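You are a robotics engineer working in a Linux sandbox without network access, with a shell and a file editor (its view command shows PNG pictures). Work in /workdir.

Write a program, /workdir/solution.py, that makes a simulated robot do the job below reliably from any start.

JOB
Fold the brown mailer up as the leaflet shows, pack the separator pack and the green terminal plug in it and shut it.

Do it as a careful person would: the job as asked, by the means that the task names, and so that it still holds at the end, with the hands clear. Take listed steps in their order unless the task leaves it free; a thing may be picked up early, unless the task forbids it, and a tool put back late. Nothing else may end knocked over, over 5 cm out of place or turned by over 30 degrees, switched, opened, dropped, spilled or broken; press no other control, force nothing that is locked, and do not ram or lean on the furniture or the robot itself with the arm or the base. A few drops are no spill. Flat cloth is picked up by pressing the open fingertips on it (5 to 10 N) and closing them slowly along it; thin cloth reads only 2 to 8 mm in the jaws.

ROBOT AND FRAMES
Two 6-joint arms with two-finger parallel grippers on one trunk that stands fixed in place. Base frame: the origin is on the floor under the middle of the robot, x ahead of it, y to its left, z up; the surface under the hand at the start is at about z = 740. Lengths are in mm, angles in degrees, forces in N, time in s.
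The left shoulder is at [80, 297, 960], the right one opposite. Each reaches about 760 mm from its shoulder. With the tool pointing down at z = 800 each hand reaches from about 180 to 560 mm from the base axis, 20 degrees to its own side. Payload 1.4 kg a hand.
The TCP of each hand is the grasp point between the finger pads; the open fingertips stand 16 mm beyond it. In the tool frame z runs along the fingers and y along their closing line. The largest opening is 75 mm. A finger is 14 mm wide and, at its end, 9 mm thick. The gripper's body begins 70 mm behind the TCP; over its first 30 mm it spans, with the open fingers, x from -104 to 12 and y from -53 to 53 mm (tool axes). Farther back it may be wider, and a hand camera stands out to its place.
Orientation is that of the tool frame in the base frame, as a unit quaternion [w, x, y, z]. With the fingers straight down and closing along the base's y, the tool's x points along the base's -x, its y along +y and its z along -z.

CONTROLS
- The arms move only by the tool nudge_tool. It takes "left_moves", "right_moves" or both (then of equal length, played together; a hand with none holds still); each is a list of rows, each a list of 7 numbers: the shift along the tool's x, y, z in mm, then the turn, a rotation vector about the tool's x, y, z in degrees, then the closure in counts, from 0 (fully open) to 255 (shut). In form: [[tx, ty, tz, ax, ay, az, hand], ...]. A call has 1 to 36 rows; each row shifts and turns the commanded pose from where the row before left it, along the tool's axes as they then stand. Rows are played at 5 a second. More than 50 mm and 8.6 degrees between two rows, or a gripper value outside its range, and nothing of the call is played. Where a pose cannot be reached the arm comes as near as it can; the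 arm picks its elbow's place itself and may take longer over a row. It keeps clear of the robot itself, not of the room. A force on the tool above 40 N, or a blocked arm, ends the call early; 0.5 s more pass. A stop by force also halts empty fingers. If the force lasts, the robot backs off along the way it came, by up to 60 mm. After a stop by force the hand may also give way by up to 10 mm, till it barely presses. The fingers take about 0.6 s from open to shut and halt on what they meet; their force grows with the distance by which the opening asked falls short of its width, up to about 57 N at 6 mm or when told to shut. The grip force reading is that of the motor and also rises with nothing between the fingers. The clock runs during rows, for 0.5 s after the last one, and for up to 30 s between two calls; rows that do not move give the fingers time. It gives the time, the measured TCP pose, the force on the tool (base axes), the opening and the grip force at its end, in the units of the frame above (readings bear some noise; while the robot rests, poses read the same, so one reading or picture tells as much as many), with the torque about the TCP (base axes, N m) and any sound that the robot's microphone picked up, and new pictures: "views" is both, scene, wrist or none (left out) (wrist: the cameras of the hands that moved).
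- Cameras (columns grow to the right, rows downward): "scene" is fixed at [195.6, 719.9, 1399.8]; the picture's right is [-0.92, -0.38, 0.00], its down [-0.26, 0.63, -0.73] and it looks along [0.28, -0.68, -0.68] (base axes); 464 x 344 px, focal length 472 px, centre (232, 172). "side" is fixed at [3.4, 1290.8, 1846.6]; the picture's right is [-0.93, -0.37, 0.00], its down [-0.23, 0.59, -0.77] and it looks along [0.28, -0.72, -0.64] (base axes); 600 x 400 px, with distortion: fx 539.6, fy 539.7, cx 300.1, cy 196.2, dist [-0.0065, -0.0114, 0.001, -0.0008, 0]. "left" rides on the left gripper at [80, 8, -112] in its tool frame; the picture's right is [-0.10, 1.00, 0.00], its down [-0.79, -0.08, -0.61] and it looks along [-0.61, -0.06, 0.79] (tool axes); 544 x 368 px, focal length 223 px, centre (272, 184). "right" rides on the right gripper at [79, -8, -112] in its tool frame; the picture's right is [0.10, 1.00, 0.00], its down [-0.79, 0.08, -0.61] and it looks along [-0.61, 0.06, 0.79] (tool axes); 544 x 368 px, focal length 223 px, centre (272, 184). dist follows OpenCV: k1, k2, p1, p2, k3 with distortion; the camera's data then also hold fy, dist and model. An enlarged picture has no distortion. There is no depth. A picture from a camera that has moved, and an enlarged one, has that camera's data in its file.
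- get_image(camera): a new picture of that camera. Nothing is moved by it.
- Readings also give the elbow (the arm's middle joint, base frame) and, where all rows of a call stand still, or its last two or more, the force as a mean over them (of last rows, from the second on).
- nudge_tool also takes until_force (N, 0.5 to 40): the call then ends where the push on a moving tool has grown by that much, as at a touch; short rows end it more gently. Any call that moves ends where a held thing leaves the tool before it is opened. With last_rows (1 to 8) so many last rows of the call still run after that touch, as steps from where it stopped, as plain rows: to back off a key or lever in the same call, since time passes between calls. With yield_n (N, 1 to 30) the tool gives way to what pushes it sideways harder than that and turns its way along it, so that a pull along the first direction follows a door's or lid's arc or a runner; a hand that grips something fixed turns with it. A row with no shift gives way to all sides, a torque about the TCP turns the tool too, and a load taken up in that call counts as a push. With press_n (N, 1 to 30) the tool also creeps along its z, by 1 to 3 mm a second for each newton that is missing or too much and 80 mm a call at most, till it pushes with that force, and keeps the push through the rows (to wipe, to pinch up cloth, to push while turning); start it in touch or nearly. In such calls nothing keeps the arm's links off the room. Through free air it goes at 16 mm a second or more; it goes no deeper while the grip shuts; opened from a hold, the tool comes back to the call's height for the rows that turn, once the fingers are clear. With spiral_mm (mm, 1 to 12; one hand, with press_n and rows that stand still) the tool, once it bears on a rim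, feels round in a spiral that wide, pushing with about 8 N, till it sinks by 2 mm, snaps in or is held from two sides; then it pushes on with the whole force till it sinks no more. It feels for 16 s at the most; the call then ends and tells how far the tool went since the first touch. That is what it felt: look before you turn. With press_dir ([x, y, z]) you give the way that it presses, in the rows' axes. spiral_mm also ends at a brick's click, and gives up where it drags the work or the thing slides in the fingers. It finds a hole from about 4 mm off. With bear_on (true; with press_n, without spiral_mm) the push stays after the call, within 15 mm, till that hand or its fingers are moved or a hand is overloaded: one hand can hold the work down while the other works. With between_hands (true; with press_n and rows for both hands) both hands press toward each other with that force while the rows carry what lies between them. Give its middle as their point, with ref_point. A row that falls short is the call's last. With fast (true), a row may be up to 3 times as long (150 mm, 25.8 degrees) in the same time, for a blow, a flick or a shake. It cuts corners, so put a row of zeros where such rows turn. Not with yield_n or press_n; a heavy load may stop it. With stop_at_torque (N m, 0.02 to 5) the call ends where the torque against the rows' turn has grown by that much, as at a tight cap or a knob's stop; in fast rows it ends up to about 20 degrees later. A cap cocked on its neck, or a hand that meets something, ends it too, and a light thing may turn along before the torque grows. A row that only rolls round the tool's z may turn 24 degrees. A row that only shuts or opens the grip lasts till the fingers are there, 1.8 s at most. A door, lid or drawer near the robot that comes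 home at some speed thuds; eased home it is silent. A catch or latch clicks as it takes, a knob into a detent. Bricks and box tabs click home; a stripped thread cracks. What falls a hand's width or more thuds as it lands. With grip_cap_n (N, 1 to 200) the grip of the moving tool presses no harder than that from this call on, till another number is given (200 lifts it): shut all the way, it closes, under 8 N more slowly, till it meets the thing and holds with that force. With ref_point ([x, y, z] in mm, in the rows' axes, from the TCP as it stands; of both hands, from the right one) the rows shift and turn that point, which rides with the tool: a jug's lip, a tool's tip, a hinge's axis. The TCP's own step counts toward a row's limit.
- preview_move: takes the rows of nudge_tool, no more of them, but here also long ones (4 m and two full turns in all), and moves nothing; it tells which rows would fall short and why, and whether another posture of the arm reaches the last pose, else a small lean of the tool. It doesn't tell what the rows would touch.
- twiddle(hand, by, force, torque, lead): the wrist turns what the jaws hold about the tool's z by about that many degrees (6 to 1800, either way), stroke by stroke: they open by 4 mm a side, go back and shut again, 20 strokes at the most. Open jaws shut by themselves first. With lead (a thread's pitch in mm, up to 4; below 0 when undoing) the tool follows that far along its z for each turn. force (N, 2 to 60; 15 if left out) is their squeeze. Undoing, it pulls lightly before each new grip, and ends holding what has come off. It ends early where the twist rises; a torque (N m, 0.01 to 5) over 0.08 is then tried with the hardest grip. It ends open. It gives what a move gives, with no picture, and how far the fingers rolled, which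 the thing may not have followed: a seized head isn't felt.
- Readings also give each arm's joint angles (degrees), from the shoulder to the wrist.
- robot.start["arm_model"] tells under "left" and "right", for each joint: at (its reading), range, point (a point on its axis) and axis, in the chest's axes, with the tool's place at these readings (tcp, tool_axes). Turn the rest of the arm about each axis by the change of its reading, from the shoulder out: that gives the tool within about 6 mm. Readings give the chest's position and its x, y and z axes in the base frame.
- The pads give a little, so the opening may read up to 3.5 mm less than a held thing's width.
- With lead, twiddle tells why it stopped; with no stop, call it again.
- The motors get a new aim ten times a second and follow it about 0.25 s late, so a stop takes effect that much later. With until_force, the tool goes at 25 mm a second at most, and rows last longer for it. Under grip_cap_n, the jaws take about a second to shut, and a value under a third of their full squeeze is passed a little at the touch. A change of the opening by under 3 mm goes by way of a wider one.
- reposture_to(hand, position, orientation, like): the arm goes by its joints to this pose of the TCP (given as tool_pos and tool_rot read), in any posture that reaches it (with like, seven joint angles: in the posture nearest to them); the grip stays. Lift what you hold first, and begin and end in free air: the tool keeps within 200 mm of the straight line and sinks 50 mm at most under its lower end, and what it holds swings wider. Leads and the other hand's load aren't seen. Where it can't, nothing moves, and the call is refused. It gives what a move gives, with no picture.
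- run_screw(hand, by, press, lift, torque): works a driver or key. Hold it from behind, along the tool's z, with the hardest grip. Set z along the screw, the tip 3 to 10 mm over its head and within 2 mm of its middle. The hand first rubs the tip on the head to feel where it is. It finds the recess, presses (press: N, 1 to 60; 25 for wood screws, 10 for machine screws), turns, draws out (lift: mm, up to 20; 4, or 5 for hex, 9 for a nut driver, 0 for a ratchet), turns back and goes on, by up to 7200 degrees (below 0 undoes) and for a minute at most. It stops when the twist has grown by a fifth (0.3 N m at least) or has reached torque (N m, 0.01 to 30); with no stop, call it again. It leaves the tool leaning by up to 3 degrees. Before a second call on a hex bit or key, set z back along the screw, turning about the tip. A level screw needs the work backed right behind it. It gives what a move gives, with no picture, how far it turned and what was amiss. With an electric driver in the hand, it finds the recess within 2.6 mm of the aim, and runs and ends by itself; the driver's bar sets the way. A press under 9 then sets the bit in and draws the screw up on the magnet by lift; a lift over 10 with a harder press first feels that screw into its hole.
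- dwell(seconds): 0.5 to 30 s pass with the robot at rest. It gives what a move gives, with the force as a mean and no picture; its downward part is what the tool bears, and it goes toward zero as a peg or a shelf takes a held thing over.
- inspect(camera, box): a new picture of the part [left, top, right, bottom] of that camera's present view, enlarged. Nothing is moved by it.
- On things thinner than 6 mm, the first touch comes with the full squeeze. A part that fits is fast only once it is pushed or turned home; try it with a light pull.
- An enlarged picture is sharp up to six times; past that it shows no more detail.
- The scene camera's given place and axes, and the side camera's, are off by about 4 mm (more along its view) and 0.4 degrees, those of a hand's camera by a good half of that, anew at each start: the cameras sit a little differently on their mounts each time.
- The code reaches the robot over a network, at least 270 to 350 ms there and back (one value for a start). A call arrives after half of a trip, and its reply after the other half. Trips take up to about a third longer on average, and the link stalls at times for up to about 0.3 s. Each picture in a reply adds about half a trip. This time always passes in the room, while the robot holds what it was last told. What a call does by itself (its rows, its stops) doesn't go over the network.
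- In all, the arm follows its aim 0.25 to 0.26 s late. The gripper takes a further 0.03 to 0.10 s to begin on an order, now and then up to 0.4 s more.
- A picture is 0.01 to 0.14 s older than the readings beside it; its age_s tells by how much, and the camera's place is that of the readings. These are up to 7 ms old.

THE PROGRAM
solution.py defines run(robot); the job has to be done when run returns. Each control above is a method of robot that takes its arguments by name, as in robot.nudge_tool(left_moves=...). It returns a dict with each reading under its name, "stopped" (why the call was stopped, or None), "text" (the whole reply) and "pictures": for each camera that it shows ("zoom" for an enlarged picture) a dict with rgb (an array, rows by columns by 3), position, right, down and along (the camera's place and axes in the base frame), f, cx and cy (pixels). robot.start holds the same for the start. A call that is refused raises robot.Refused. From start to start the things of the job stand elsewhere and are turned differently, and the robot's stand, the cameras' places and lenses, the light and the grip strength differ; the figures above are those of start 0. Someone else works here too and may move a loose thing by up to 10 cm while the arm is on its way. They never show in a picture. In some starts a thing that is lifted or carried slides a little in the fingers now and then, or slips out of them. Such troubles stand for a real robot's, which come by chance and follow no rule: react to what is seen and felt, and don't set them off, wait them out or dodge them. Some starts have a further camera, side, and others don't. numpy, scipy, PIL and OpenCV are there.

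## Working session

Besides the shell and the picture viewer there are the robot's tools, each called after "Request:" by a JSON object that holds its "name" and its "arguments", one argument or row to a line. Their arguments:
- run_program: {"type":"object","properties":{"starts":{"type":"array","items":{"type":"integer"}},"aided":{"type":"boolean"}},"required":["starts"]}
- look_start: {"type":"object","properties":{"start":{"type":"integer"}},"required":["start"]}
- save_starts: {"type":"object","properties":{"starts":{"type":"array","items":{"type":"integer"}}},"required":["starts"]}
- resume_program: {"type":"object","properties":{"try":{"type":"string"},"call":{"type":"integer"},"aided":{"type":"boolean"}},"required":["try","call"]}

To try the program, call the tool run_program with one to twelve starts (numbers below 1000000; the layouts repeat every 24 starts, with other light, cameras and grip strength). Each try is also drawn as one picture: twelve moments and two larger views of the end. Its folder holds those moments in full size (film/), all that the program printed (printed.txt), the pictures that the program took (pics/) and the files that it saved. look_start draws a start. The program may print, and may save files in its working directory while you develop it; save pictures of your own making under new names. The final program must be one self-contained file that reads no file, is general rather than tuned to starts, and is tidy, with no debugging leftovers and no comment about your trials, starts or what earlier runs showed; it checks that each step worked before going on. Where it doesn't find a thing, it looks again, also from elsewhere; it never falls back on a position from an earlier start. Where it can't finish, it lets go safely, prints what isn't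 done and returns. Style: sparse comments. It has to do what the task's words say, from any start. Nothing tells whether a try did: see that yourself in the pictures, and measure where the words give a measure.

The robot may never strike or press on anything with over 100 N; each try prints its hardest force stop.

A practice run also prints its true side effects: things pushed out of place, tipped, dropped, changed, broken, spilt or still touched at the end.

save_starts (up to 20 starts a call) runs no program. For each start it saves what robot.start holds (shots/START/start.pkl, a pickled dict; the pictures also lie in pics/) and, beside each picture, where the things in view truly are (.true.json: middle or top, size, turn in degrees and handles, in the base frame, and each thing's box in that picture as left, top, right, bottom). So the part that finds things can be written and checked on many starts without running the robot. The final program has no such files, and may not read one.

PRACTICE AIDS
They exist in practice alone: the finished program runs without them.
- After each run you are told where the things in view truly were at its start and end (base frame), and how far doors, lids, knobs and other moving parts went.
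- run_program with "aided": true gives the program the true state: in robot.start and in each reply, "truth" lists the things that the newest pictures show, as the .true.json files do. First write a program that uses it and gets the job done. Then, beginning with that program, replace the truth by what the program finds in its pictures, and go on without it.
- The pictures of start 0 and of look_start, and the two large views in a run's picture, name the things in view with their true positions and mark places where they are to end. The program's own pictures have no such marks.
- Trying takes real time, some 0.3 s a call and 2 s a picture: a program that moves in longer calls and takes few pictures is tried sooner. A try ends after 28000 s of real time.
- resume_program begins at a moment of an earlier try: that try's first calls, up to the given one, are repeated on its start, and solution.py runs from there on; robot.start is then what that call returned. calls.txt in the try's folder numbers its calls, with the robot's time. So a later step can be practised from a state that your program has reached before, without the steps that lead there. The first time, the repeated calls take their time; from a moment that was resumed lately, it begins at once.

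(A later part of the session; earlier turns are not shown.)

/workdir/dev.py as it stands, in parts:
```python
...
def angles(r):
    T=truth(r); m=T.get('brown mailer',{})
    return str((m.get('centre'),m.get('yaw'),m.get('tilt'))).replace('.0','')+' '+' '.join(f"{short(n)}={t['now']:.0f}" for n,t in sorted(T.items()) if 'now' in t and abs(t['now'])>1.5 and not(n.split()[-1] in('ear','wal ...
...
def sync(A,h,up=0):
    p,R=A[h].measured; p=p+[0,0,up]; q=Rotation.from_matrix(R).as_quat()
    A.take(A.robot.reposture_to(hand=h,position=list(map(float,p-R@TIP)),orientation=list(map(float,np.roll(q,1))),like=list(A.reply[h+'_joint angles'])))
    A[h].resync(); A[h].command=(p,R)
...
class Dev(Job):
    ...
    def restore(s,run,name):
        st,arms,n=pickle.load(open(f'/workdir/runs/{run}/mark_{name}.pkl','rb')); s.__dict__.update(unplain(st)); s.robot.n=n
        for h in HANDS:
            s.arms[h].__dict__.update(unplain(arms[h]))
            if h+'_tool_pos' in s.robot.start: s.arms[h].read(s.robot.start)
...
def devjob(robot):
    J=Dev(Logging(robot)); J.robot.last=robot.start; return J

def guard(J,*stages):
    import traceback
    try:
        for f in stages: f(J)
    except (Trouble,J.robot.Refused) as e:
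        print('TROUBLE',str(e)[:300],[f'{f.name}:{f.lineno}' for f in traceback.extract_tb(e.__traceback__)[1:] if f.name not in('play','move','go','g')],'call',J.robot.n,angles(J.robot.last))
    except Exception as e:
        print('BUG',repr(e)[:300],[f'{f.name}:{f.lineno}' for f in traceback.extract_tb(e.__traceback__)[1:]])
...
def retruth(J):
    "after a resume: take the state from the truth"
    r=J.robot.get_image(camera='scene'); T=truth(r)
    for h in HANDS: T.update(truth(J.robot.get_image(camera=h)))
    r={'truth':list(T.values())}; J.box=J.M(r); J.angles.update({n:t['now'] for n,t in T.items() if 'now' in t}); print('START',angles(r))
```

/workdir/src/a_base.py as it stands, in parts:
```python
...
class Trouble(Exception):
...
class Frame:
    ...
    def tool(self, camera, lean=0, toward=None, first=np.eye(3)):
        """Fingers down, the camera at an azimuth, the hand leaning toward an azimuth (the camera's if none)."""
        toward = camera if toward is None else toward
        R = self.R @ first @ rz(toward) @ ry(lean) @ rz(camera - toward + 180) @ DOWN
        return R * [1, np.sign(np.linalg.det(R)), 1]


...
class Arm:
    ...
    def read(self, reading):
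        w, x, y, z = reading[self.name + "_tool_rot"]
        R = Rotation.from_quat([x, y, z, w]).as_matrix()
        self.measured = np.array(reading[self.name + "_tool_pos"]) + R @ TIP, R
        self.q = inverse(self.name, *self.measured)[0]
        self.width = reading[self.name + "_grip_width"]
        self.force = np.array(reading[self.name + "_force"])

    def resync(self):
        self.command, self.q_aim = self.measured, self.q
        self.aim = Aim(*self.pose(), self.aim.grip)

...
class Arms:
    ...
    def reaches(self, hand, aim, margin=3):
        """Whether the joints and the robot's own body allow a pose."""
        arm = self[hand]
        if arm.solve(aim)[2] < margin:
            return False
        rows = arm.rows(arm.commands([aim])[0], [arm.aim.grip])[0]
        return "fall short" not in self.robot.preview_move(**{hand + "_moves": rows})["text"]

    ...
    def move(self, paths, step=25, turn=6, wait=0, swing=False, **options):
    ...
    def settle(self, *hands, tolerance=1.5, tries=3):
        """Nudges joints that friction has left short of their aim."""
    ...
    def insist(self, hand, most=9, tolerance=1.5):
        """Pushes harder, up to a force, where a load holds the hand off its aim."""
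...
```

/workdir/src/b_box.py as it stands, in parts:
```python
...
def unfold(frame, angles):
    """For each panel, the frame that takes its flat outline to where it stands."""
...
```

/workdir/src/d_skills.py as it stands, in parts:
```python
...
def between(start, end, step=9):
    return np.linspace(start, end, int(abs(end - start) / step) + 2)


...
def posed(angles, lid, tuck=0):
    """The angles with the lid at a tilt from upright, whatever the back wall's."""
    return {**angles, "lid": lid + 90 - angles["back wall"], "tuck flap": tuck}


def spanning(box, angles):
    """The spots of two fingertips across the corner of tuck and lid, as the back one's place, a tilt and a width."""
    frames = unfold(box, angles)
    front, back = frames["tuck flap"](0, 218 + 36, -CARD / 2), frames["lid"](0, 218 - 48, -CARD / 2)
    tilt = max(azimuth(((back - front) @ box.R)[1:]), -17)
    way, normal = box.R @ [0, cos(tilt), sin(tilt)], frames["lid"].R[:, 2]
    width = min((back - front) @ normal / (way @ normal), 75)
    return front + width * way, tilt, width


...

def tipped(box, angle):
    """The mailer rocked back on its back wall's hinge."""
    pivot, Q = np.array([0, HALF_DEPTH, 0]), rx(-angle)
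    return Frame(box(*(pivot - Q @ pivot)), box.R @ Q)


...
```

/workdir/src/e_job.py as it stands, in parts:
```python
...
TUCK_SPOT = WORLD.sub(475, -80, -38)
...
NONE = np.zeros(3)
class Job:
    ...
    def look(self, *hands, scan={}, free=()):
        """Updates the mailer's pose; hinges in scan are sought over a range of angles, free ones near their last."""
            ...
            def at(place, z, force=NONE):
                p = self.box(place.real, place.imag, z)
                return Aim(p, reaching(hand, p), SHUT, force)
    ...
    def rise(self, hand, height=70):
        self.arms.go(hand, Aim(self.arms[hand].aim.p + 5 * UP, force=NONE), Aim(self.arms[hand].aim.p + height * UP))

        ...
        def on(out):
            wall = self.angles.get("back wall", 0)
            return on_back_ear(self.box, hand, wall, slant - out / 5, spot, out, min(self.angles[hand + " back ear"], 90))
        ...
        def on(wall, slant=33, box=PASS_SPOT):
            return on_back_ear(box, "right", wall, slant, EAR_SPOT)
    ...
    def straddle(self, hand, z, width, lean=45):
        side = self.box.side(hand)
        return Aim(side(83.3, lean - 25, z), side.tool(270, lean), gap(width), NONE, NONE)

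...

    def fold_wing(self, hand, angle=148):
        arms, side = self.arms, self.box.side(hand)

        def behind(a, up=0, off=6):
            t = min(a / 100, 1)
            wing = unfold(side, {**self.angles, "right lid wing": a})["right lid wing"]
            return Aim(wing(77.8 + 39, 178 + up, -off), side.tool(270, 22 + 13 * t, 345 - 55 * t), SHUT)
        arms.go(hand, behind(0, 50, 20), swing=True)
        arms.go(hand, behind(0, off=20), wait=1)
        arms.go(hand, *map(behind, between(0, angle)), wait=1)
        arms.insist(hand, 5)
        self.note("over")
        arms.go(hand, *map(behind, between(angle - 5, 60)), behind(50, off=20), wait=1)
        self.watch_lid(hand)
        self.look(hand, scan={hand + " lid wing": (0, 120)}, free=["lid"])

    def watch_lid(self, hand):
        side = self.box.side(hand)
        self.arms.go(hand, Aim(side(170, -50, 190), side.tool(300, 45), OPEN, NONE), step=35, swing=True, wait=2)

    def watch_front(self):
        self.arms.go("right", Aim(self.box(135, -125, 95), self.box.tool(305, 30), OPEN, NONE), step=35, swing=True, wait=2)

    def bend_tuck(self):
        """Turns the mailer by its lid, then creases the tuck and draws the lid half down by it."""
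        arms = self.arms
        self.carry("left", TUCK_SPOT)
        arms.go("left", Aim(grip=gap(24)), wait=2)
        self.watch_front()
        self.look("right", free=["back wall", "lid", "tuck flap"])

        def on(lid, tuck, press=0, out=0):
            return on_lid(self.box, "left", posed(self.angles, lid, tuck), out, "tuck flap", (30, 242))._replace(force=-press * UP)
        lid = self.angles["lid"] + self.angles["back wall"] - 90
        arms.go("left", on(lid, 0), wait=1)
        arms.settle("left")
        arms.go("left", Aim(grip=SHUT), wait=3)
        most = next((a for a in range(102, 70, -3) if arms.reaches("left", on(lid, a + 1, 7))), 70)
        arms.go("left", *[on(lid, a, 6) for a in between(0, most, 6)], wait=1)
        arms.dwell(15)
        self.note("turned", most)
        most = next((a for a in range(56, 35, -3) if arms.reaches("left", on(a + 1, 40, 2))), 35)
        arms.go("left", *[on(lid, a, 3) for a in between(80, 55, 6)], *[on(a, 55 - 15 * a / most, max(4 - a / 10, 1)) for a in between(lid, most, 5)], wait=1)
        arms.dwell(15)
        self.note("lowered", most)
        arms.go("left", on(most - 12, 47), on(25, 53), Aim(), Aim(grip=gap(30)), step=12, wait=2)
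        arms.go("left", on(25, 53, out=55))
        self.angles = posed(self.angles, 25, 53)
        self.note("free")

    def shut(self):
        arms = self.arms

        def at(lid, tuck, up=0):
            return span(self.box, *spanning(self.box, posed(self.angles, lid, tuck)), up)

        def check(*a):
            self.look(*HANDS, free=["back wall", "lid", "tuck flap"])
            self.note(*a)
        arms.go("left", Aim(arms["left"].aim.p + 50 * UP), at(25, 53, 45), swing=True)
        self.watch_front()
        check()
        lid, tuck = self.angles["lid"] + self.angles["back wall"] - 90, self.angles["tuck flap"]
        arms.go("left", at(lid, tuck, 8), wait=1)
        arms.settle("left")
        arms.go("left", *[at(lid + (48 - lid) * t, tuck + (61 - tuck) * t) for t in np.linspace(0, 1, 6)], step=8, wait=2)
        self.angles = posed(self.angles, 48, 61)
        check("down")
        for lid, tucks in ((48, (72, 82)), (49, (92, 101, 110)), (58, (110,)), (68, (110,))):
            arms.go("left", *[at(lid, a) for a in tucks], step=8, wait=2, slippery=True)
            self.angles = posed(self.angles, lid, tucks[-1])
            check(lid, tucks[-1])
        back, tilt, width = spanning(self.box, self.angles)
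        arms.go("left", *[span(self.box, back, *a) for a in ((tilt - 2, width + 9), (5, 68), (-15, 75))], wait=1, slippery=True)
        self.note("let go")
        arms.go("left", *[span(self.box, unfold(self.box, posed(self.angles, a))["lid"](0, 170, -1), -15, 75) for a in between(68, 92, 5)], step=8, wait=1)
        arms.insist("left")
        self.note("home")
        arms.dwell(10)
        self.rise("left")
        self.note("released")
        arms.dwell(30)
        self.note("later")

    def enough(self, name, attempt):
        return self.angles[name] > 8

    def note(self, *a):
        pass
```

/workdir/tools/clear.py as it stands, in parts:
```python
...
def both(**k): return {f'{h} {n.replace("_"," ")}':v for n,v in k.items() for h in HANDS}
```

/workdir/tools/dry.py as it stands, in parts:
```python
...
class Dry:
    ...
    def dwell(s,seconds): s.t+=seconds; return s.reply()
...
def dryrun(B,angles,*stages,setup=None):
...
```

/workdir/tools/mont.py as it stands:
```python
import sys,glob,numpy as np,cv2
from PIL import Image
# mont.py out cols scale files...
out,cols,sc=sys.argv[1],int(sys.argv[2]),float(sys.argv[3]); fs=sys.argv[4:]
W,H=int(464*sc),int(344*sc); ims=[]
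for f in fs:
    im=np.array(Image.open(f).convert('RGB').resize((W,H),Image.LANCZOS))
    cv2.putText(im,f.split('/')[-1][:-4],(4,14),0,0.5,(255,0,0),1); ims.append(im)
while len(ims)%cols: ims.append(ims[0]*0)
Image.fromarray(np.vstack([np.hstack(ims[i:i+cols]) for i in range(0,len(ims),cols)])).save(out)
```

Request:
{"name": "resume_program", "arguments": {
  "try": "066_start22",
  "call": 550,
  "aided": true
}}

```text
start 22: the program ran to its end; ended at 968 s after 152 calls; force stops 0; side effects: spares box flap is still touched; picture: runs/070_start22/film.png
truly, at the start (base frame, mm): brown mailer middle [365.0, -53.0, 741.0], turned -98.0 degrees; separator pack middle [488.0, 231.0, 749.0], turned 111.0 degrees; brown mailer inside top [369.0, -54.0, 742.0], turned -98.0 degrees; green terminal plug middle [605.0, -225.0, 749.0], turned -74.0 degrees; brown mailer left front ear middle [298.0, 64.0, 741.0], turned to -0.0 degrees (shut 90.0, open 0.0); brown mailer left wall top middle [385.0, 94.0, 741.0], turned to 0.0 degrees (shut 90.0, open 0.0); brown mailer left outer wall middle [381.0, 62.0, 741.0], turned to -0.0 degrees (shut 90.0, open 0.0); brown mailer left inner wall middle [389.0, 125.0, 741.0], turned to 0.0 degrees (shut 90.0, open 0.0); brown mailer front wall middle [283.0, -42.0, 741.0], turned to 0.0 degrees (shut 90.0, open 0.0); brown mailer left back ear middle [461.0, 42.0, 741.0], turned to 0.0 degrees (shut 90.0, open 0.0); brown mailer back wall middle [448.0, -64.0, 741.0], turned to -0.0 degrees (shut 90.0, open 0.0); brown mailer left lid wing middle [544.0, 23.0, 741.0], turned to 0.0 degrees (shut 90.0, open 0.0); brown mailer right front ear middle [269.0, -148.0, 741.0], turned to -0.0 degrees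 (shut 90.0, open 0.0); brown mailer right outer wall middle [349.0, -168.0, 741.0], turned to -0.0 degrees (shut 90.0, open 0.0); brown mailer lid middle [529.0, -76.0, 741.0], turned to -0.0 degrees (shut 90.0, open 0.0); brown mailer right inner wall middle [340.0, -231.0, 741.0], turned to 0.0 degrees (shut 90.0, open 0.0)
truly, at the end (base frame, mm): brown mailer middle [451.0, -183.0, 745.0], turned -27.0 degrees; separator pack middle [496.0, 235.0, 749.0], turned 119.0 degrees; brown mailer inside top [452.0, -179.0, 746.0], turned -27.0 degrees; green terminal plug middle [605.0, -226.0, 749.0], turned -73.0 degrees; brown mailer lid middle [478.0, -129.0, 853.0], turned to 9.9 degrees (shut 90.0, open 0.0); brown mailer tuck flap middle [465.0, -154.0, 900.0], turned to 99.0 degrees (shut 90.0, open 0.0); brown mailer right wall top middle [527.0, -216.0, 805.0], turned to 85.7 degrees (shut 90.0, open 0.0); brown mailer left lid wing middle [395.0, -111.0, 853.0], turned to 79.1 degrees (shut 90.0, open 0.0); brown mailer right front ear middle [512.0, -247.0, 777.0], turned to 89.5 degrees (shut 90.0, open 0.0); brown mailer right outer wall middle [528.0, -220.0, 775.0], turned to 89.5 degrees (shut 90.0, open 0.0); brown mailer right inner wall middle [524.0, -217.0, 776.0], turned to 93.6 degrees (shut 90.0, open 0.0); brown mailer right lid wing middle [540.0, -185.0, 853.0], turned to 81.0 degrees (shut 90.0, open 0.0); brown mailer left wall top middle [378.0, -140.0, 805.0], turned to 96.8 degrees (shut 90.0, open 0.0); brown mailer back wall middle [477.0, -131.0, 771.0], turned to 86.4 degrees (shut 90.0, open 0.0); brown mailer front wall middle [427.0, -229.0, 779.0], turned to 87.2 degrees (shut 90.0, open 0.0); brown mailer left inner wall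 middle [379.0, -144.0, 775.0], turned to 83.4 degrees (shut 90.0, open 0.0)
truly, parts that move: brown mailer left front ear turns from 90 (shut) to 0 (open) degrees: -0 at the start, -0 to 89.5 on the way, 89.5 at the end; brown mailer left wall top turns from 90 (shut) to 0 (open) degrees: 0 at the start, 0 to 97.4 on the way, 96.8 at the end; brown mailer left outer wall turns from 90 (shut) to 0 (open) degrees: -0 at the start, -0 to 89.6 on the way, 89.6 at the end; brown mailer left inner wall turns from 90 (shut) to 0 (open) degrees: 0 at the start, 0 to 92.3 on the way, 83.4 at the end; brown mailer front wall turns from 90 (shut) to 0 (open) degrees: 0 at the start, 0 to 87.3 on the way, 87.2 at the end; brown mailer left back ear turns from 90 (shut) to 0 (open) degrees: 0 at the start, 0 to 89.5 on the way, 89.5 at the end; brown mailer back wall turns from 90 (shut) to 0 (open) degrees: -0 at the start, -0 to 86.4 on the way, 86.4 at the end; brown mailer left lid wing turns from 90 (shut) to 0 (open) degrees: 0 at the start, -0.6 to 137.7 on the way, 79.1 at the end
0, 3, 746], -91, 6) bw=86 fw=87 llw=138 l=4 rwt=86 w 0.0 1.3 el[-2.3 -2.8 -1.3] F[-3.9 -3.9  0.5] er[ 4.1  1.6 -1.7] F[ 2.1 -0.2  2.7]
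L37 l 253 0.60 err[2.  3.5] -0.5 | llw=81 l=-2 | ([401, 3, 745], -90, 4) bw=86 fw=87 llw=79 l=3 riw=94 rwt=86
MARK wing call 621 t 837.1
L38 lr 663 0.87 err[ 0.8 -1.2] -0.4 | bw=86 l=-0 tf=-1 | ([400, 3, 741], -90, 0) bw=86 llw=79 rwt=86
   clamped ([400, 2, 741], -90, 0) bw=86 fw=87 llw=79 rwt=86 w 1.0 74.8 el[-1.3  0.2 -0.6] F[-0.   0.3  4.8]
   over ([399, 4, 746], -89, 5) bw=86 fw=87 llw=79 l=5 rlw=140 rwt=86 w 1.0 0.0 el[-3.1  3.3 -0.9] F[-0.9  0.3  4.6] er[ 1.3 -1.7 -0.3] F[ 3.3 -4.9  0.8]
L39 r 318 0.65 err[-0.   5.2] -0.8 | rlw=80 l=-1 | ([400, 4, 744], -89, 4) bw=86 fw=87 llw=79 l=4 rlw=81 rwt=86
MARK wings call 647 t 871.6
L40 r 333 0.87 err[-2.5  1.3] 0.2 | bw=87 l=-1 tf=-1 | ([483, -82, 741], -38, 0) bw=86 llw=79 rlw=81 rwt=86
   turned 99 ([486, -79, 742], -39, 1) bw=86 fw=87 llw=79 l=6 rlw=81 rwt=86 tf=95 w 1.0 74.8 el[ 1.1  0.1 -0.9] F[-2.6  0.9  6.7] er[ 0.3 -2.6 -1.1] F[-3.1 -2.5 -0.6]
   lowered 47 ([469, -99, 741], -36, 0) fw=87 liw=83 llw=80 lwt=97 l=30 rlw=84 rwt=86 tf=63 w 1.0 74.8 el[ 0.7  8.3 21.3] F[-3.6  3.8  8.6] er[ 0.4 -2.5 -1.9] F[-2.5 -1.6  0.4]
   free ([432, -103, 741], -32, 0) fw=87 liw=83 llw=79 lwt=97 l=16 rlw=81 rwt=86 tf=59 w 29.9 74.8 el[ 1.6 -1.  -4.7] F[ 4.3 -2.5 -3. ] er[ 0.5 -2.4 -1.9] F[-2.8 -1.3  0.3]
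MARK tuck call 680 t 942.8
L41 lr 315 0.78 err[-0.6  2.6] -0.3 | bw=83 l=23 tf=49 | ([466, -114, 741], -27, 0) bw=86 fw=87 liw=83 llw=79 l=13 rlw=81 rwt=86 tf=48
   ([466, -114, 741], -27, 0) bw=86 fw=87 liw=83 llw=79 l=13 rlw=81 rwt=86 tf=48 w 39.2 74.8 el[0.1 2.4 1.7] F[-10.2   1.   -3.1] er[-1.1 -0.  -3.9] F[ 4.9  2.1 -1.2]
L42 lr 275 0.60 err[0.1 3.8] 0.6 | bw=89 l=47 tf=68 | ([464, -135, 741], -26, 0) bw=86 fw=87 liw=83 llw=79 lwt=97 l=23 rlw=81 rwt=86 tf=96
   down ([464, -135, 741], -26, 0) bw=86 fw=87 liw=83 llw=79 lwt=97 l=23 rlw=81 rwt=86 tf=96 w 73.9 74.8 er[-0.8 -0.3 -3.3] F[ 4.5  2.2 -1.2]
L43 lr 137 0.60 err[ 4.2 21.3] 18.5 | bw=75 l=62 tf=84 | ([457, -171, 741], -27, 0) bw=86 fw=87 liw=83 llw=79 lwt=97 l=14 rlw=81 rwt=86 tf=100
   48 82 ([451, -183, 745], -27, 5) bw=86 fw=87 liw=83 llw=79 lwt=97 l=10 riw=94 rlw=81 rwt=86 tf=99 w 63.2 74.8 er[-0.9 -0.3 -3. ] F[ 4.8  0.1 -1.2]
TROUBLE the left hand cannot reach [ 457. -164.  838.] ['shut:32', 'shut:380', 'commands:222'] call 702 ([451, -183, 745], -27, 5) bw=86 fw=87 liw=83 llw=79 lwt=97 l=10 riw=94 rlw=81 rwt=86 tf=99
```

```bash
cd /workdir; ls runs/070_start22/pics/*.png | tail -14 | tr '\n' ' '; python3 tools/mont.py view/a.png 3 1.1 $(ls runs/070_start22/pics/*.png | tail -12 | head -9)
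```

```text
runs/070_start22/pics/708_right.png runs/070_start22/pics/717_right.png runs/070_start22/pics/730_scene.png runs/070_start22/pics/737_scene.png runs/070_start22/pics/742_scene.png runs/070_start22/pics/747_left.png runs/070_start22/pics/748_right.png runs/070_start22/pics/749_scene.png runs/070_start22/pics/757_left.png runs/070_start22/pics/758_right.png runs/070_start22/pics/759_scene.png runs/070_start22/pics/762_left.png runs/070_start22/pics/763_right.png runs/070_start22/pics/764_scene.png 
```

View /workdir/view/a.png

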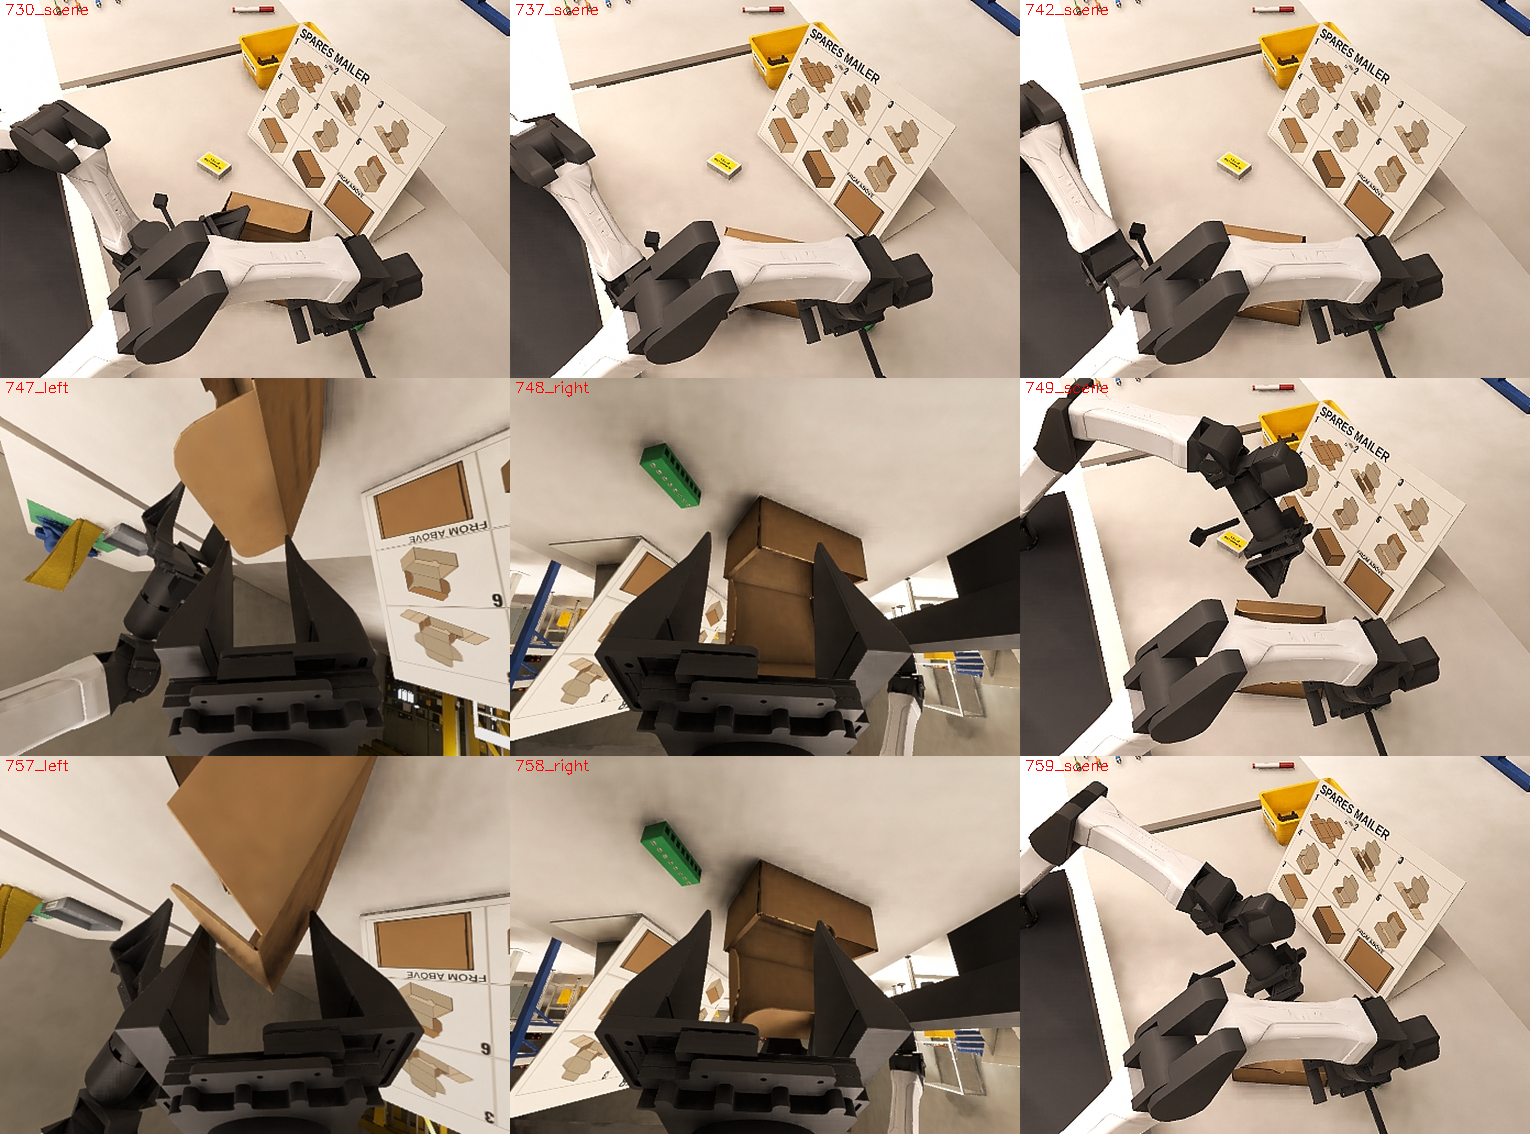

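```bash
cd /workdir
python3 - <<'E'
s=open('src/e_job.py').read()
a=s.index('    def fold_wing('); b=s.index('    def watch_lid(')
s=s[:a]+'''    def fold_wing(self, hand):
        arms, side, name = self.arms, self.box.side(hand), hand + " lid wing"

        def behind(a, up=0, off=6):
            t = min(a / 100, 1)
            wing = unfold(side, {**self.angles, "right lid wing": a})["right lid wing"]
            return Aim(wing(77.8 + 39, 178 + up, -off), side.tool(270, 22 + 20 * t, 345 - 60 * t), SHUT)
        for attempt in range(3):
            start = max(self.angles.get(name, 0) - 15, 0)
            arms.go(hand, behind(start, 50, 20), swing=True)
            arms.go(hand, behind(start, off=20), wait=1)
            arms.go(hand, *map(behind, between(start, 174 + 5 * attempt)), wait=1)
            arms.insist(hand, 6)
            arms.dwell(5 + 10 * attempt)
            self.note("over")
            arms.go(hand, *map(behind, between(165, 70)), behind(60, off=20), wait=1)
            self.watch_lid(hand)
            self.look(hand, scan={name: (0, 120)}, free=["lid"])
            if self.angles[name] > 87:
                return
        raise Trouble(f"the {name} did not stay folded")

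'''+s[b:]
s=s.replace("Aim(self.box(135, -125, 95), self.box.tool(305, 30), OPEN, NONE)","Aim(self.box(90, -185, 165), self.box.tool(295, 45), OPEN, NONE)")
s=s.replace('''Aim(), Aim(grip=gap(30)), step=12, wait=2)
        arms.go("left", on(25, 53, out=55))
''','''Aim(), Aim(grip=gap(44)), step=12, wait=2)
        arms.go("left", on(25, 53, out=75))
''')
s=s.replace('''        arms.go("left", Aim(arms["left"].aim.p + 50 * UP), at(25, 53, 45), swing=True)
        self.watch_front()
        check()
        lid, tuck = self.angles["lid"] + self.angles["back wall"] - 90, self.angles["tuck flap"]
''','''        arms.go("left", Aim(self.box(-140, -50, 215)), Aim(self.box(-130, 0, 225), self.box.tool(180, 40), OPEN), swing=True, wait=2)
        self.look(*HANDS, scan={"lid": (0, 50), "tuck flap": (30, 80)}, free=["back wall"])
        lid, tuck = self.angles["lid"] + self.angles["back wall"] - 90, self.angles["tuck flap"]
        arms.go("left", at(lid, tuck, 45))
''')
open('src/e_job.py','w').write(s)
s=open('src/d_skills.py').read()
s=s.replace("width = min((back - front) @ normal / (way @ normal), 75)","width = np.clip((back - front) @ normal / (way @ normal), 40, 75)")
open('src/d_skills.py','w').write(s)
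E
cat > /tmp/t.py <<'E'
exec(open('/workdir/tools/dry.py').read())
def setup(J): J.arms.move({h:[J.straddle(h,30,20)] for h in HANDS},swing=True)
dryrun(WORLD.sub(432,0,-90),{**both(back_ear=90,front_ear=90,inner_wall=90,outer_wall=90,wall_top=90),'back wall':86,'front wall':87,"lid":-4,'tuck flap':0},wings,tuck,shut,setup=setup)
E
time python3 /tmp/t.py
```

```text
DRY ['tuck:30', 'bend_tuck:359']  {'lBAR': 172}
DRY ['tuck:30', 'bend_tuck:362']  {'lBAR': 179}
DRY ['wings:26', 'carry:288']  {'r:f1+-fw': 2}
DRY ['carry:289', 'settle:338']  {'r:f1+-fw': 0}
DRY ['wings:27', 'clamp_lid:303']  {'r:f1--tf': 0}
DRY ['wings:27', 'clamp_lid:304']  {'r:f1+-tf': 0}
MARK wing 72
DRY ['wings:28', 'clamp_lid:303']  {'l:f1--tf': 0}
DRY ['wings:28', 'clamp_lid:304']  {'l:f1+-tf': 0}
MARK wings 111
MARK tuck 179
MARK shut 253
real	1m33.994s
user	1m28.224s
sys	0m0.568s
```

Request:
{"name": "resume_program", "arguments": {
  "try": "066_start22",
  "call": 550,
  "aided": true
}}

```text
start 22: the program ran to its end; ended at 1048 s after 185 calls; force stops 0; side effects: none; picture: runs/071_start22/film.png
truly, at the start (base frame, mm): brown mailer middle [365.0, -53.0, 741.0], turned -98.0 degrees; separator pack middle [488.0, 231.0, 749.0], turned 111.0 degrees; brown mailer inside top [369.0, -54.0, 742.0], turned -98.0 degrees; green terminal plug middle [605.0, -225.0, 749.0], turned -74.0 degrees; brown mailer left front ear middle [298.0, 64.0, 741.0], turned to -0.0 degrees (shut 90.0, open 0.0); brown mailer left wall top middle [385.0, 94.0, 741.0], turned to 0.0 degrees (shut 90.0, open 0.0); brown mailer left outer wall middle [381.0, 62.0, 741.0], turned to -0.0 degrees (shut 90.0, open 0.0); brown mailer left inner wall middle [389.0, 125.0, 741.0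], turned to 0.0 degrees (shut 90.0, open 0.0); brown mailer front wall middle [283.0, -42.0, 741.0], turned to 0.0 degrees (shut 90.0, open 0.0); brown mailer left back ear middle [461.0, 42.0, 741.0], turned to 0.0 degrees (shut 90.0, open 0.0); brown mailer back wall middle [448.0, -64.0, 741.0], turned to -0.0 degrees (shut 90.0, open 0.0); brown mailer left lid wing middle [544.0, 23.0, 741.0], turned to 0.0 degrees (shut 90.0, open 0.0); brown mailer right front ear middle [269.0, -148.0, 741.0], turned to -0.0 degrees (shut 90.0, open 0.0); brown mailer right outer wall middle [349.0, -168.0, 741.0], turned to -0.0 degrees (shut 90.0, open 0.0); brown mailer lid middle [529.0, -76.0, 741.0], turned to -0.0 degrees (shut 90.0, open 0.0); brown mailer right inner wall middle [340.0, -231.0, 741.0], turned to 0.0 degrees (shut 90.0, open 0.0)
truly, at the end (base frame, mm): brown mailer middle [511.0, -64.0, 741.0], turned -50.0 degrees; separator pack middle [496.0, 235.0, 749.0], turned 119.0 degrees; brown mailer inside top [514.0, -61.0, 742.0], turned -50.0 degrees; green terminal plug middle [605.0, -226.0, 749.0], turned -73.0 degrees; brown mailer tuck flap middle [471.0, -98.0, 862.0], turned to 37.0 degrees (shut 90.0, open 0.0); brown mailer lid middle [523.0, -54.0, 832.0], turned to 58.1 degrees (shut 90.0, open 0.0); brown mailer left lid wing middle [463.0, -5.0, 815.0], turned to 94.4 degrees (shut 90.0, open 0.0); brown mailer right lid wing middle [561.0, -120.0, 815.0], turned to 94.9 degrees (shut 90.0, open 0.0); brown mailer left wall top middle [457.0, 0.0, 801.0], turned to 86.8 degrees (shut 90.0, open 0.0); brown mailer front wall middle [469.0, -99.0, 771.0], turned to 87.2 degrees (shut 90.0, open 0.0); brown mailer right wall top middle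 [565.0, -128.0, 801.0], turned to 86.2 degrees (shut 90.0, open 0.0); brown mailer left front ear middle [433.0, -21.0, 770.0], turned to 89.4 degrees (shut 90.0, open 0.0); brown mailer left inner wall middle [459.0, -2.0, 772.0], turned to 92.5 degrees (shut 90.0, open 0.0); brown mailer left outer wall middle [455.0, 2.0, 771.0], turned to 89.5 degrees (shut 90.0, open 0.0); brown mailer back wall middle [554.0, -28.0, 771.0], turned to 85.5 degrees (shut 90.0, open 0.0); brown mailer right front ear middle [541.0, -148.0, 770.0], turned to 89.4 degrees (shut 90.0, open 0.0)
truly, parts that move: brown mailer left front ear turns from 90 (shut) to 0 (open) degrees: -0 at the start, -0 to 89.5 on the way, 89.4 at the end; brown mailer left wall top turns from 90 (shut) to 0 (open) degrees: 0 at the start, 0 to 87.3 on the way, 86.8 at the end; brown mailer left outer wall turns from 90 (shut) to 0 (open) degrees: -0 at the start, -0 to 89.5 on the way, 89.5 at the end; brown mailer left inner wall turns from 90 (shut) to 0 (open) degrees: 0 at the start, 0 to 92.5 on the way, 92.5 at the end; brown mailer front wall turns from 90 (shut) to 0 (open) degrees: 0 at the start, 0 to 87.3 on the way, 87.2 at the end; brown mailer left back ear turns from 90 (shut) to 0 (open) degrees: 0 at the start, 0 to 89.4 on the way, 89.4 at the end; brown mailer back wall turns from 90 (shut) to 0 (open) degrees: -0 at the start, -0 to 86.2 on the way, 85.5 at the end; brown mailer left lid wing turns from 90 (shut) to 0 (open) degrees: 0 at the start, -0.6 to 162.2 on the way, 94.4 at the end
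2.2  4.6 -2.1] F[0.1 1.3 5.1] er[-0.9 -1.3  0.1] F[ 3. -5.  1.]
L39 r 293 0.66 err[-0.5  7.5] -1.3 | rlw=93 l=-2 | ([395, 5, 747], -88, 7) bw=86 fw=87 llw=95 l=6 rlw=95
MARK wings call 650 t 884.8
L40 r 339 0.83 err[-3.7  0.3] 0.2 | bw=83 l=4 tf=1 | ([483, -81, 741], -38, 0) bw=86 fw=87 llw=95 rlw=95 rwt=86
   turned 96 ([485, -80, 742], -39, 1) bw=86 fw=87 llw=95 l=6 rlw=95 rwt=86 tf=94 w 1.0 74.8 el[ 1.6 -0.2 -0.9] F[-2.1  1.2  6.6]
   lowered 47 ([483, -81, 741], -38, 0) bw=86 fw=87 llw=95 l=53 rlw=95 rwt=86 tf=39 w 1.0 74.8 el[-0.3 -0.9 -0.1] F[-3.   1.6  3.4]
   free ([484, -85, 741], -39, 0) bw=86 fw=87 llw=94 l=30 rlw=95 rwt=86 tf=52 w 44.5 74.8 el[ 2.8 -5.1 -2.6] F[ 4.  -3.4 -2.7]
MARK tuck call 684 t 956.0
L41 lr 705 0.80 err[-2.2  2.1] 0.4 | l=28 tf=55 bw=86 | ([484, -85, 741], -39, 0) fw=87 llw=94 l=30 rlw=95 rwt=86 tf=52
L42 lr 604 0.86 err[-2.   0.9] 0.3 | bw=85 l=49 tf=63 | ([485, -85, 741], -39, 0) bw=86 fw=87 llw=94 l=49 rlw=95 rwt=86 tf=64
   down ([485, -85, 741], -39, 0) bw=86 fw=87 llw=94 l=49 rlw=95 rwt=86 tf=64 w 73.4 74.8
L43 lr 514 0.84 err[-2.2  0.9] 0.3 | bw=85 l=56 tf=69 | ([486, -84, 741], -39, 0) bw=86 fw=87 llw=94 l=55 rlw=95 rwt=86 tf=69
   48 82 ([486, -84, 741], -39, 0) bw=86 fw=87 llw=94 l=55 rlw=95 rwt=86 tf=69 w 65.0 74.8
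L44 lr 253 0.60 err[-1.2 -9.7] 0.6 | bw=81 l=64 tf=97 | ([498, -73, 741], -44, 0) bw=86 fw=87 llw=94 l=62 rlw=95 rwt=86 tf=71
   49 110 ([498, -73, 741], -44, 0) bw=86 fw=87 llw=94 l=62 rlw=95 rwt=86 tf=71 w 50.2 74.8 el[ 3.9 -3.1  7.2] F[-8.2  0.2 -0.1]
L45 lr 211 0.52 err[  0.4 -17.7] 0.4 | bw=79 l=70 tf=107 | ([506, -67, 741], -47, 0) bw=86 fw=87 llw=94 l=69 rlw=95 rwt=86 tf=70
   58 110 ([506, -67, 741], -47, 0) bw=86 fw=87 llw=94 l=69 rlw=95 rwt=86 tf=70 w 50.2 74.8 el[ 3.2 -3.9  8.3] F[ 0.5 -1.3  2.5]
L46 lr 258 0.55 err[  0.2 -15.8] 1.9 | bw=75 l=88 tf=104 | ([513, -61, 741], -48, 0) fw=87 llw=94 l=79 rlw=95 rwt=86 tf=64
   68 110 ([513, -61, 741], -48, 0) fw=87 llw=94 l=79 rlw=95 rwt=86 tf=64 w 50.2 74.8 el[ 2.1 -3.   5.8] F[-0.6 -0.9  2.2]
   let go ([518, -57, 741], -48, 0) bw=86 fw=87 llw=94 l=80 rlw=95 rwt=86 tf=55 w 75.2 74.8 el[2.4 4.4 4.3] F[-6.9 -2.1 -0.2]
   home ([518, -60, 741], -48, 0) bw=86 fw=87 llw=94 l=91 rlw=95 rwt=86 tf=28 w 75.1 74.8 el[4.4 1.4 9.3] F[-7.4 -0.6  8.3]
   released ([511, -64, 741], -50, 0) bw=86 fw=87 llw=94 l=58 rlw=95 rwt=86 tf=37 w 75.2 74.8
   later ([511, -64, 741], -50, 0) bw=86 fw=87 llw=94 l=58 rlw=95 rwt=86 tf=37 w 75.2 74.8
MARK shut call 735 t 1047.3
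```

```bash
cd /workdir
python3 - <<'E'
s=open('src/d_skills.py').read()
a=s.index('def spanning('); b=s.index('def tipped(')
s=s[:a]+'''def on_tuck(box, angles, off=0, press=0, lean=42):
    """The shut fingers' tip on the tuck's outer face."""
    flap = unfold(box, angles)["tuck flap"]
    slant = angles["back wall"] + angles["lid"] + angles["tuck flap"] - 180 - lean
    return Aim(flap(0, 218 + 28, -off - CARD / 2 - 5.5 * abs(sin(slant))), box.tool(270, lean), SHUT, press * flap.R[:, 2])


'''+s[b:]
open('src/d_skills.py','w').write(s)
s=open('src/e_job.py').read()
a=s.index('    def shut('); b=s.index('    def enough(')
s=s[:a]+'''    def shut(self):
        """One fingertip backs the mailer; the other bends the tuck and steers it in behind the front wall."""
        arms = self.arms

        def at(lid, tuck, off=0, press=0):
            return on_tuck(self.box, posed(self.angles, lid, tuck), off, press)

        def check(*a):
            self.look(*HANDS, free=["back wall", "lid", "tuck flap"])
            self.note(*a, arms["left"].aim.force @ self.box.R, arms["right"].aim.force @ self.box.R)
        arms.go("left", Aim(self.box(-140, -50, 215)), Aim(self.box(-130, 0, 225), self.box.tool(180, 40), OPEN), swing=True, wait=2)
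        self.look(*HANDS, scan={"lid": (0, 50), "tuck flap": (30, 80)}, free=["back wall"])
        arms.go("left", Aim(self.box(-70, 100, 150), self.box.tool(180, 42, 150), SHUT), Aim(self.box(0, 82, 50)), wait=1)
        arms.go("left", Aim(self.box(0, 59, 48)), step=6, wait=1)
        arms.settle("left")
        check("backed")
        lid, tuck = self.angles["lid"] + self.angles["back wall"] - 90, self.angles["tuck flap"]
        arms.go("right", at(lid, tuck, 35), at(lid, tuck, 7), wait=1)
        arms.settle("right")
        arms.go("right", *[at(lid + (46 - lid) * t, tuck + (64 - tuck) * t) for t in np.linspace(0, 1, 6)], step=8, wait=2)
        self.angles = posed(self.angles, 46, 64)
        check("down")
        for lid, tuck in ((46, 78), (47, 92), (49, 105), (58, 105), (66, 104), (73, 99)):
            arms.go("right", at(lid, tuck)._replace(force=None), step=5, wait=1)
            arms.insist("left")
            arms.insist("right")
            self.angles = posed(self.angles, lid, tuck)
            check(lid, tuck)
        arms.move({"right": [at(73, 99, 12), at(60, 90, 45)], "left": [Aim(force=NONE)]}, step=6, wait=2)
        self.note("let go")
        arms.go("right", Aim(self.box(0, -30, 130), self.box.tool(270, 20)), Aim(self.box(0, -30, 95)))
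        self.note("before")
        arms.go("right", Aim(self.box(0, -33, 58)), step=6, wait=1)
        arms.insist("right")
        self.note("home")
        self.rise("right", 40)
        self.note("released")
        arms.dwell(30)
        self.note("later")

'''+s[b:]
open('src/e_job.py','w').write(s)
E
cat > /tmp/t.py <<'E'
exec(open('/workdir/tools/dry.py').read())
def setup(J): J.watch_front(); J.arms.go('left',Aim(J.box(-110,-70,150),J.box.tool(270,60,225)),swing=True)
dryrun(TUCK_SPOT,{**both(back_ear=90,front_ear=90,inner_wall=90,outer_wall=90,wall_top=90,lid_wing=95),'back wall':86,'front wall':87,"lid":30,'tuck flap':52},shut,setup=setup)
E
time python3 /tmp/t.py
cat > solution.py <<'E'
exec(open('/workdir/dev.py').read())
def prelude(J):
    A=J.arms
    for h in HANDS: A[h].resync(); sync(A,h)
    retruth(J)
def run(robot):
    J=devjob(robot); J.restore('071_start22','tuck')
    guard(J,prelude,shut)
E
```

```text
DRY ['shut:32', 'shut:397']  {'gap body-body': 20}
DRY ['shut:32', 'shut:399']  {'gap body-body': 14}
DRY ['shut:400', 'insist:350']  {'gap body-body': 15}
MARK shut 96
real	0m23.457s
user	0m22.151s
sys	0m0.616s
```

```bash
cd /workdir; sed -i 's/Aim(self.box(0, -30, 130), self.box.tool(270, 20))/Aim(self.box(0, -30, 130))/' src/e_job.py; time python3 /tmp/t.py
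```

```text
MARK shut 96
real	0m35.751s
user	0m33.113s
sys	0m0.233s
```

Request:
{"name": "resume_program", "arguments": {
  "try": "071_start22",
  "call": 684,
  "aided": true
}}

```text
start 22: the program ran to its end; ended at 1088 s after 99 calls; force stops 0; side effects: spares box back is still touched; picture: runs/072_start22/film.png
truly, at the start (base frame, mm): brown mailer middle [365.0, -53.0, 741.0], turned -98.0 degrees; separator pack middle [488.0, 231.0, 749.0], turned 111.0 degrees; brown mailer inside top [369.0, -54.0, 742.0], turned -98.0 degrees; green terminal plug middle [605.0, -225.0, 749.0], turned -74.0 degrees; brown mailer left front ear middle [298.0, 64.0, 741.0], turned to -0.0 degrees (shut 90.0, open 0.0); brown mailer left wall top middle [385.0, 94.0, 741.0], turned to 0.0 degrees (shut 90.0, open 0.0); brown mailer left outer wall middle [381.0, 62.0, 741.0], turned to -0.0 degrees (shut 90.0, open 0.0); brown mailer left inner wall middle [389.0, 125.0, 741.0], turned to 0.0 degrees (shut 90.0, open 0.0); brown mailer front wall middle [283.0, -42.0, 741.0], turned to 0.0 degrees (shut 90.0, open 0.0); brown mailer left back ear middle [461.0, 42.0, 741.0], turned to 0.0 degrees (shut 90.0, open 0.0); brown mailer back wall middle [448.0, -64.0, 741.0], turned to -0.0 degrees (shut 90.0, open 0.0); brown mailer left lid wing middle [544.0, 23.0, 741.0], turned to 0.0 degrees (shut 90.0, open 0.0); brown mailer right front ear middle [269.0, -148.0, 741.0], turned to -0.0 degrees (shut 90.0, open 0.0); brown mailer right outer wall middle [349.0, -168.0, 741.0], turned to -0.0 degrees (shut 90.0, open 0.0); brown mailer lid middle [529.0, -76.0, 741.0], turned to -0.0 degrees (shut 90.0, open 0.0); brown mailer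 right inner wall middle [340.0, -231.0, 741.0], turned to 0.0 degrees (shut 90.0, open 0.0)
truly, at the end (base frame, mm): brown mailer middle [492.0, -93.0, 741.0], turned -33.0 degrees; separator pack middle [496.0, 235.0, 749.0], turned 119.0 degrees; brown mailer inside top [494.0, -89.0, 742.0], turned -33.0 degrees; green terminal plug middle [605.0, -226.0, 749.0], turned -73.0 degrees; brown mailer back wall middle [522.0, -45.0, 771.0], turned to 85.2 degrees (shut 90.0, open 0.0); brown mailer lid middle [495.0, -87.0, 799.0], turned to 96.9 degrees (shut 90.0, open 0.0); brown mailer tuck flap middle [465.0, -134.0, 770.0], turned to 82.1 degrees (shut 90.0, open 0.0); brown mailer front wall middle [462.0, -139.0, 771.0], turned to 87.0 degrees (shut 90.0, open 0.0); brown mailer left back ear middle [439.0, -20.0, 771.0], turned to 89.4 degrees (shut 90.0, open 0.0); brown mailer left lid wing middle [431.0, -47.0, 777.0], turned to 93.8 degrees (shut 90.0, open 0.0); brown mailer left wall top middle [421.0, -47.0, 801.0], turned to 86.6 degrees (shut 90.0, open 0.0); brown mailer right wall top middle [562.0, -138.0, 801.0], turned to 86.0 degrees (shut 90.0, open 0.0); brown mailer left inner wall middle [424.0, -49.0, 772.0], turned to 92.7 degrees (shut 90.0, open 0.0); brown mailer left outer wall middle [419.0, -46.0, 771.0], turned to 89.5 degrees (shut 90.0, open 0.0); brown mailer right lid wing middle [558.0, -129.0, 777.0], turned to 95.3 degrees (shut 90.0, open 0.0); brown mailer right inner wall middle [560.0, -136.0, 772.0], turned to 93.3 degrees (shut 90.0, open 0.0)
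truly, parts that move: brown mailer left front ear turns from 90 (shut) to 0 (open) degrees: -0 at the start, -0 to 89.5 on the way, 89.4 at the end; brown mailer left wall top turns from 90 (shut) to 0 (open) degrees: 0 at the start, 0 to 87.3 on the way, 86.6 at the end; brown mailer left outer wall turns from 90 (shut) to 0 (open) degrees: -0 at the start, -0 to 89.5 on the way, 89.5 at the end; brown mailer left inner wall turns from 90 (shut) to 0 (open) degrees: 0 at the start, 0 to 92.7 on the way, 92.7 at the end; brown mailer front wall turns from 90 (shut) to 0 (open) degrees: 0 at the start, 0 to 87.3 on the way, 87 at the end; brown mailer left back ear turns from 90 (shut) to 0 (open) degrees: 0 at the start, 0 to 89.4 on the way, 89.4 at the end; brown mailer back wall turns from 90 (shut) to 0 (open) degrees: -0 at the start, -0 to 86.2 on the way, 85.2 at the end; brown mailer left lid wing turns from 90 (shut) to 0 (open) degrees: 0 at the start, -8.4 to 163.4 on the way, 93.8 at the end
.7 -0.2  0.3] F[ 0.6 -0.4 -1.2] er[-0.6 -0.5 -0.8] F[-2.  -1.1  3.2]
L45 lr 476 0.82 err[-0.3 -1.2] -0.9 | bw=87 l=52 tf=86 | ([488, -88, 741], -37, 0) bw=86 fw=87 llw=94 l=54 rlw=95 rwt=86 tf=82
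   47 92 [0. 0. 0.] [ 0.7  1.7 -1.3] ([488, -88, 741], -37, 0) bw=86 fw=87 llw=94 l=54 rlw=95 rwt=86 tf=82 w 0.1 0.0 el[ 1.1 -0.   1.2] F[ 0.8  0.3 -3.2] er[-0.3 -1.1 -0.1] F[-1.5 -3.9  1.8]
L46 lr 439 0.77 err[-1.2 -2.6] 0.1 | bw=86 l=57 tf=90 | ([492, -86, 741], -36, 0) bw=86 fw=87 llw=94 l=58 rlw=95 rwt=86 tf=86
   49 105 [ 0.1 -0.8 -0.7] [ 0.7  3.2 -2.4] ([492, -86, 741], -35, 0) bw=85 fw=87 llw=94 l=58 rlw=95 rwt=86 tf=86 w 0.1 0.0 el[0.9 1.8 0.9] F[ 0.1  1.5 -1.4] er[ 0.1 -1.4 -0.2] F[-3.3 -5.1  2.3]
L47 lr 382 0.82 err[-2.  -0.9] -0.6 | bw=87 l=63 tf=99 | ([494, -87, 741], -33, 0) bw=85 fw=87 llw=94 l=65 rlw=95 rwt=86 tf=98
   58 105 [ 0.3 -1.9 -1.4] [ 1.4  5.3 -6.6] ([494, -87, 741], -33, 0) bw=85 fw=87 llw=94 l=65 rlw=95 rwt=86 tf=98 w 0.1 0.0 el[0.9 2.2 0.4] F[-1.   2.8 -1.3] er[0.6 0.8 0.8] F[-1.1 -2.3  4.5]
L48 lr 250 0.72 err[-1.5 -0.7] -0.4 | bw=90 l=68 tf=106 | ([494, -87, 741], -33, 0) bw=85 fw=87 llw=94 l=76 rlw=95 rwt=86 tf=95
   66 104 [ 0.3 -2.8 -1.7] [-0.   2.6 -0.2] ([494, -87, 741], -33, 0) bw=85 fw=87 llw=94 l=76 rlw=95 rwt=86 tf=95 w 0.1 0.0 el[0.5 1.5 0.4] F[1.5 3.8 0.3] er[-1.1 -1.7 -3.5] F[-0.3 -3.1  2.5]
L49 lr 347 0.88 err[-1.  -1.5] -0.7 | bw=87 l=77 tf=99 | ([494, -88, 741], -32, 0) bw=85 fw=87 llw=94 l=79 rlw=95 rwt=86 tf=94
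   73 99 [ 0.4 -3.  -1.9] [ 1.4  3.4 -4.6] ([494, -88, 741], -32, 0) bw=85 fw=87 llw=94 l=79 rlw=95 rwt=86 tf=94 w 0.1 0.0 el[0.4 1.1 0.5] F[3.5 3.3 0.3] er[0.1 2.8 2.6] F[-1.5 -0.9  3.2]
   let go ([492, -90, 741], -32, 0) bw=85 fw=87 llw=94 l=79 rlw=95 rwt=86 tf=94 w 0.1 0.0 el[ 0.3 -0.   2. ] F[ 0.2  0.5 -1.6] er[ 1.3  0.4 -1.3] F[ 0.3  1.9 -2.2]
   before ([492, -90, 741], -32, 0) bw=85 fw=87 llw=94 l=79 rlw=95 rwt=86 tf=94 w 0.1 0.0 el[ 0.4 -0.2  2.4] F[-0.1  0.  -0.8] er[-3.6 -2.4 -3.1] F[ 0.3 -0.6  1.1]
   home ([492, -91, 741], -32, 0) bw=85 fw=87 llw=94 l=97 rlw=95 rwt=86 tf=82 w 0.1 0.0 el[ 0.5 -0.2  2.8] F[-0.1  1.4 -1.4] er[1.1 2.8 3.8] F[-1.1 -1.4  5.4]
   released ([492, -91, 741], -32, 0) bw=85 fw=87 llw=94 l=97 rlw=95 rwt=86 tf=82 w 0.1 0.0 el[ 0.6 -0.3  3. ] F[ 0.6  0.9 -2.1] er[2.1 3.6 3.5] F[ 0.2  0.  -2.4]
   later ([492, -93, 741], -33, 0) bw=85 fw=87 llw=94 l=97 rlw=95 rwt=86 tf=82 w 0.1 0.0 el[ 1.7 -1.6  5.9] F[ 1.   0.5 -1.6] er[0.7 1.1 4.2] F[ 0.9  0.7 -1.1]
MARK shut call 783 t 1087.6
```

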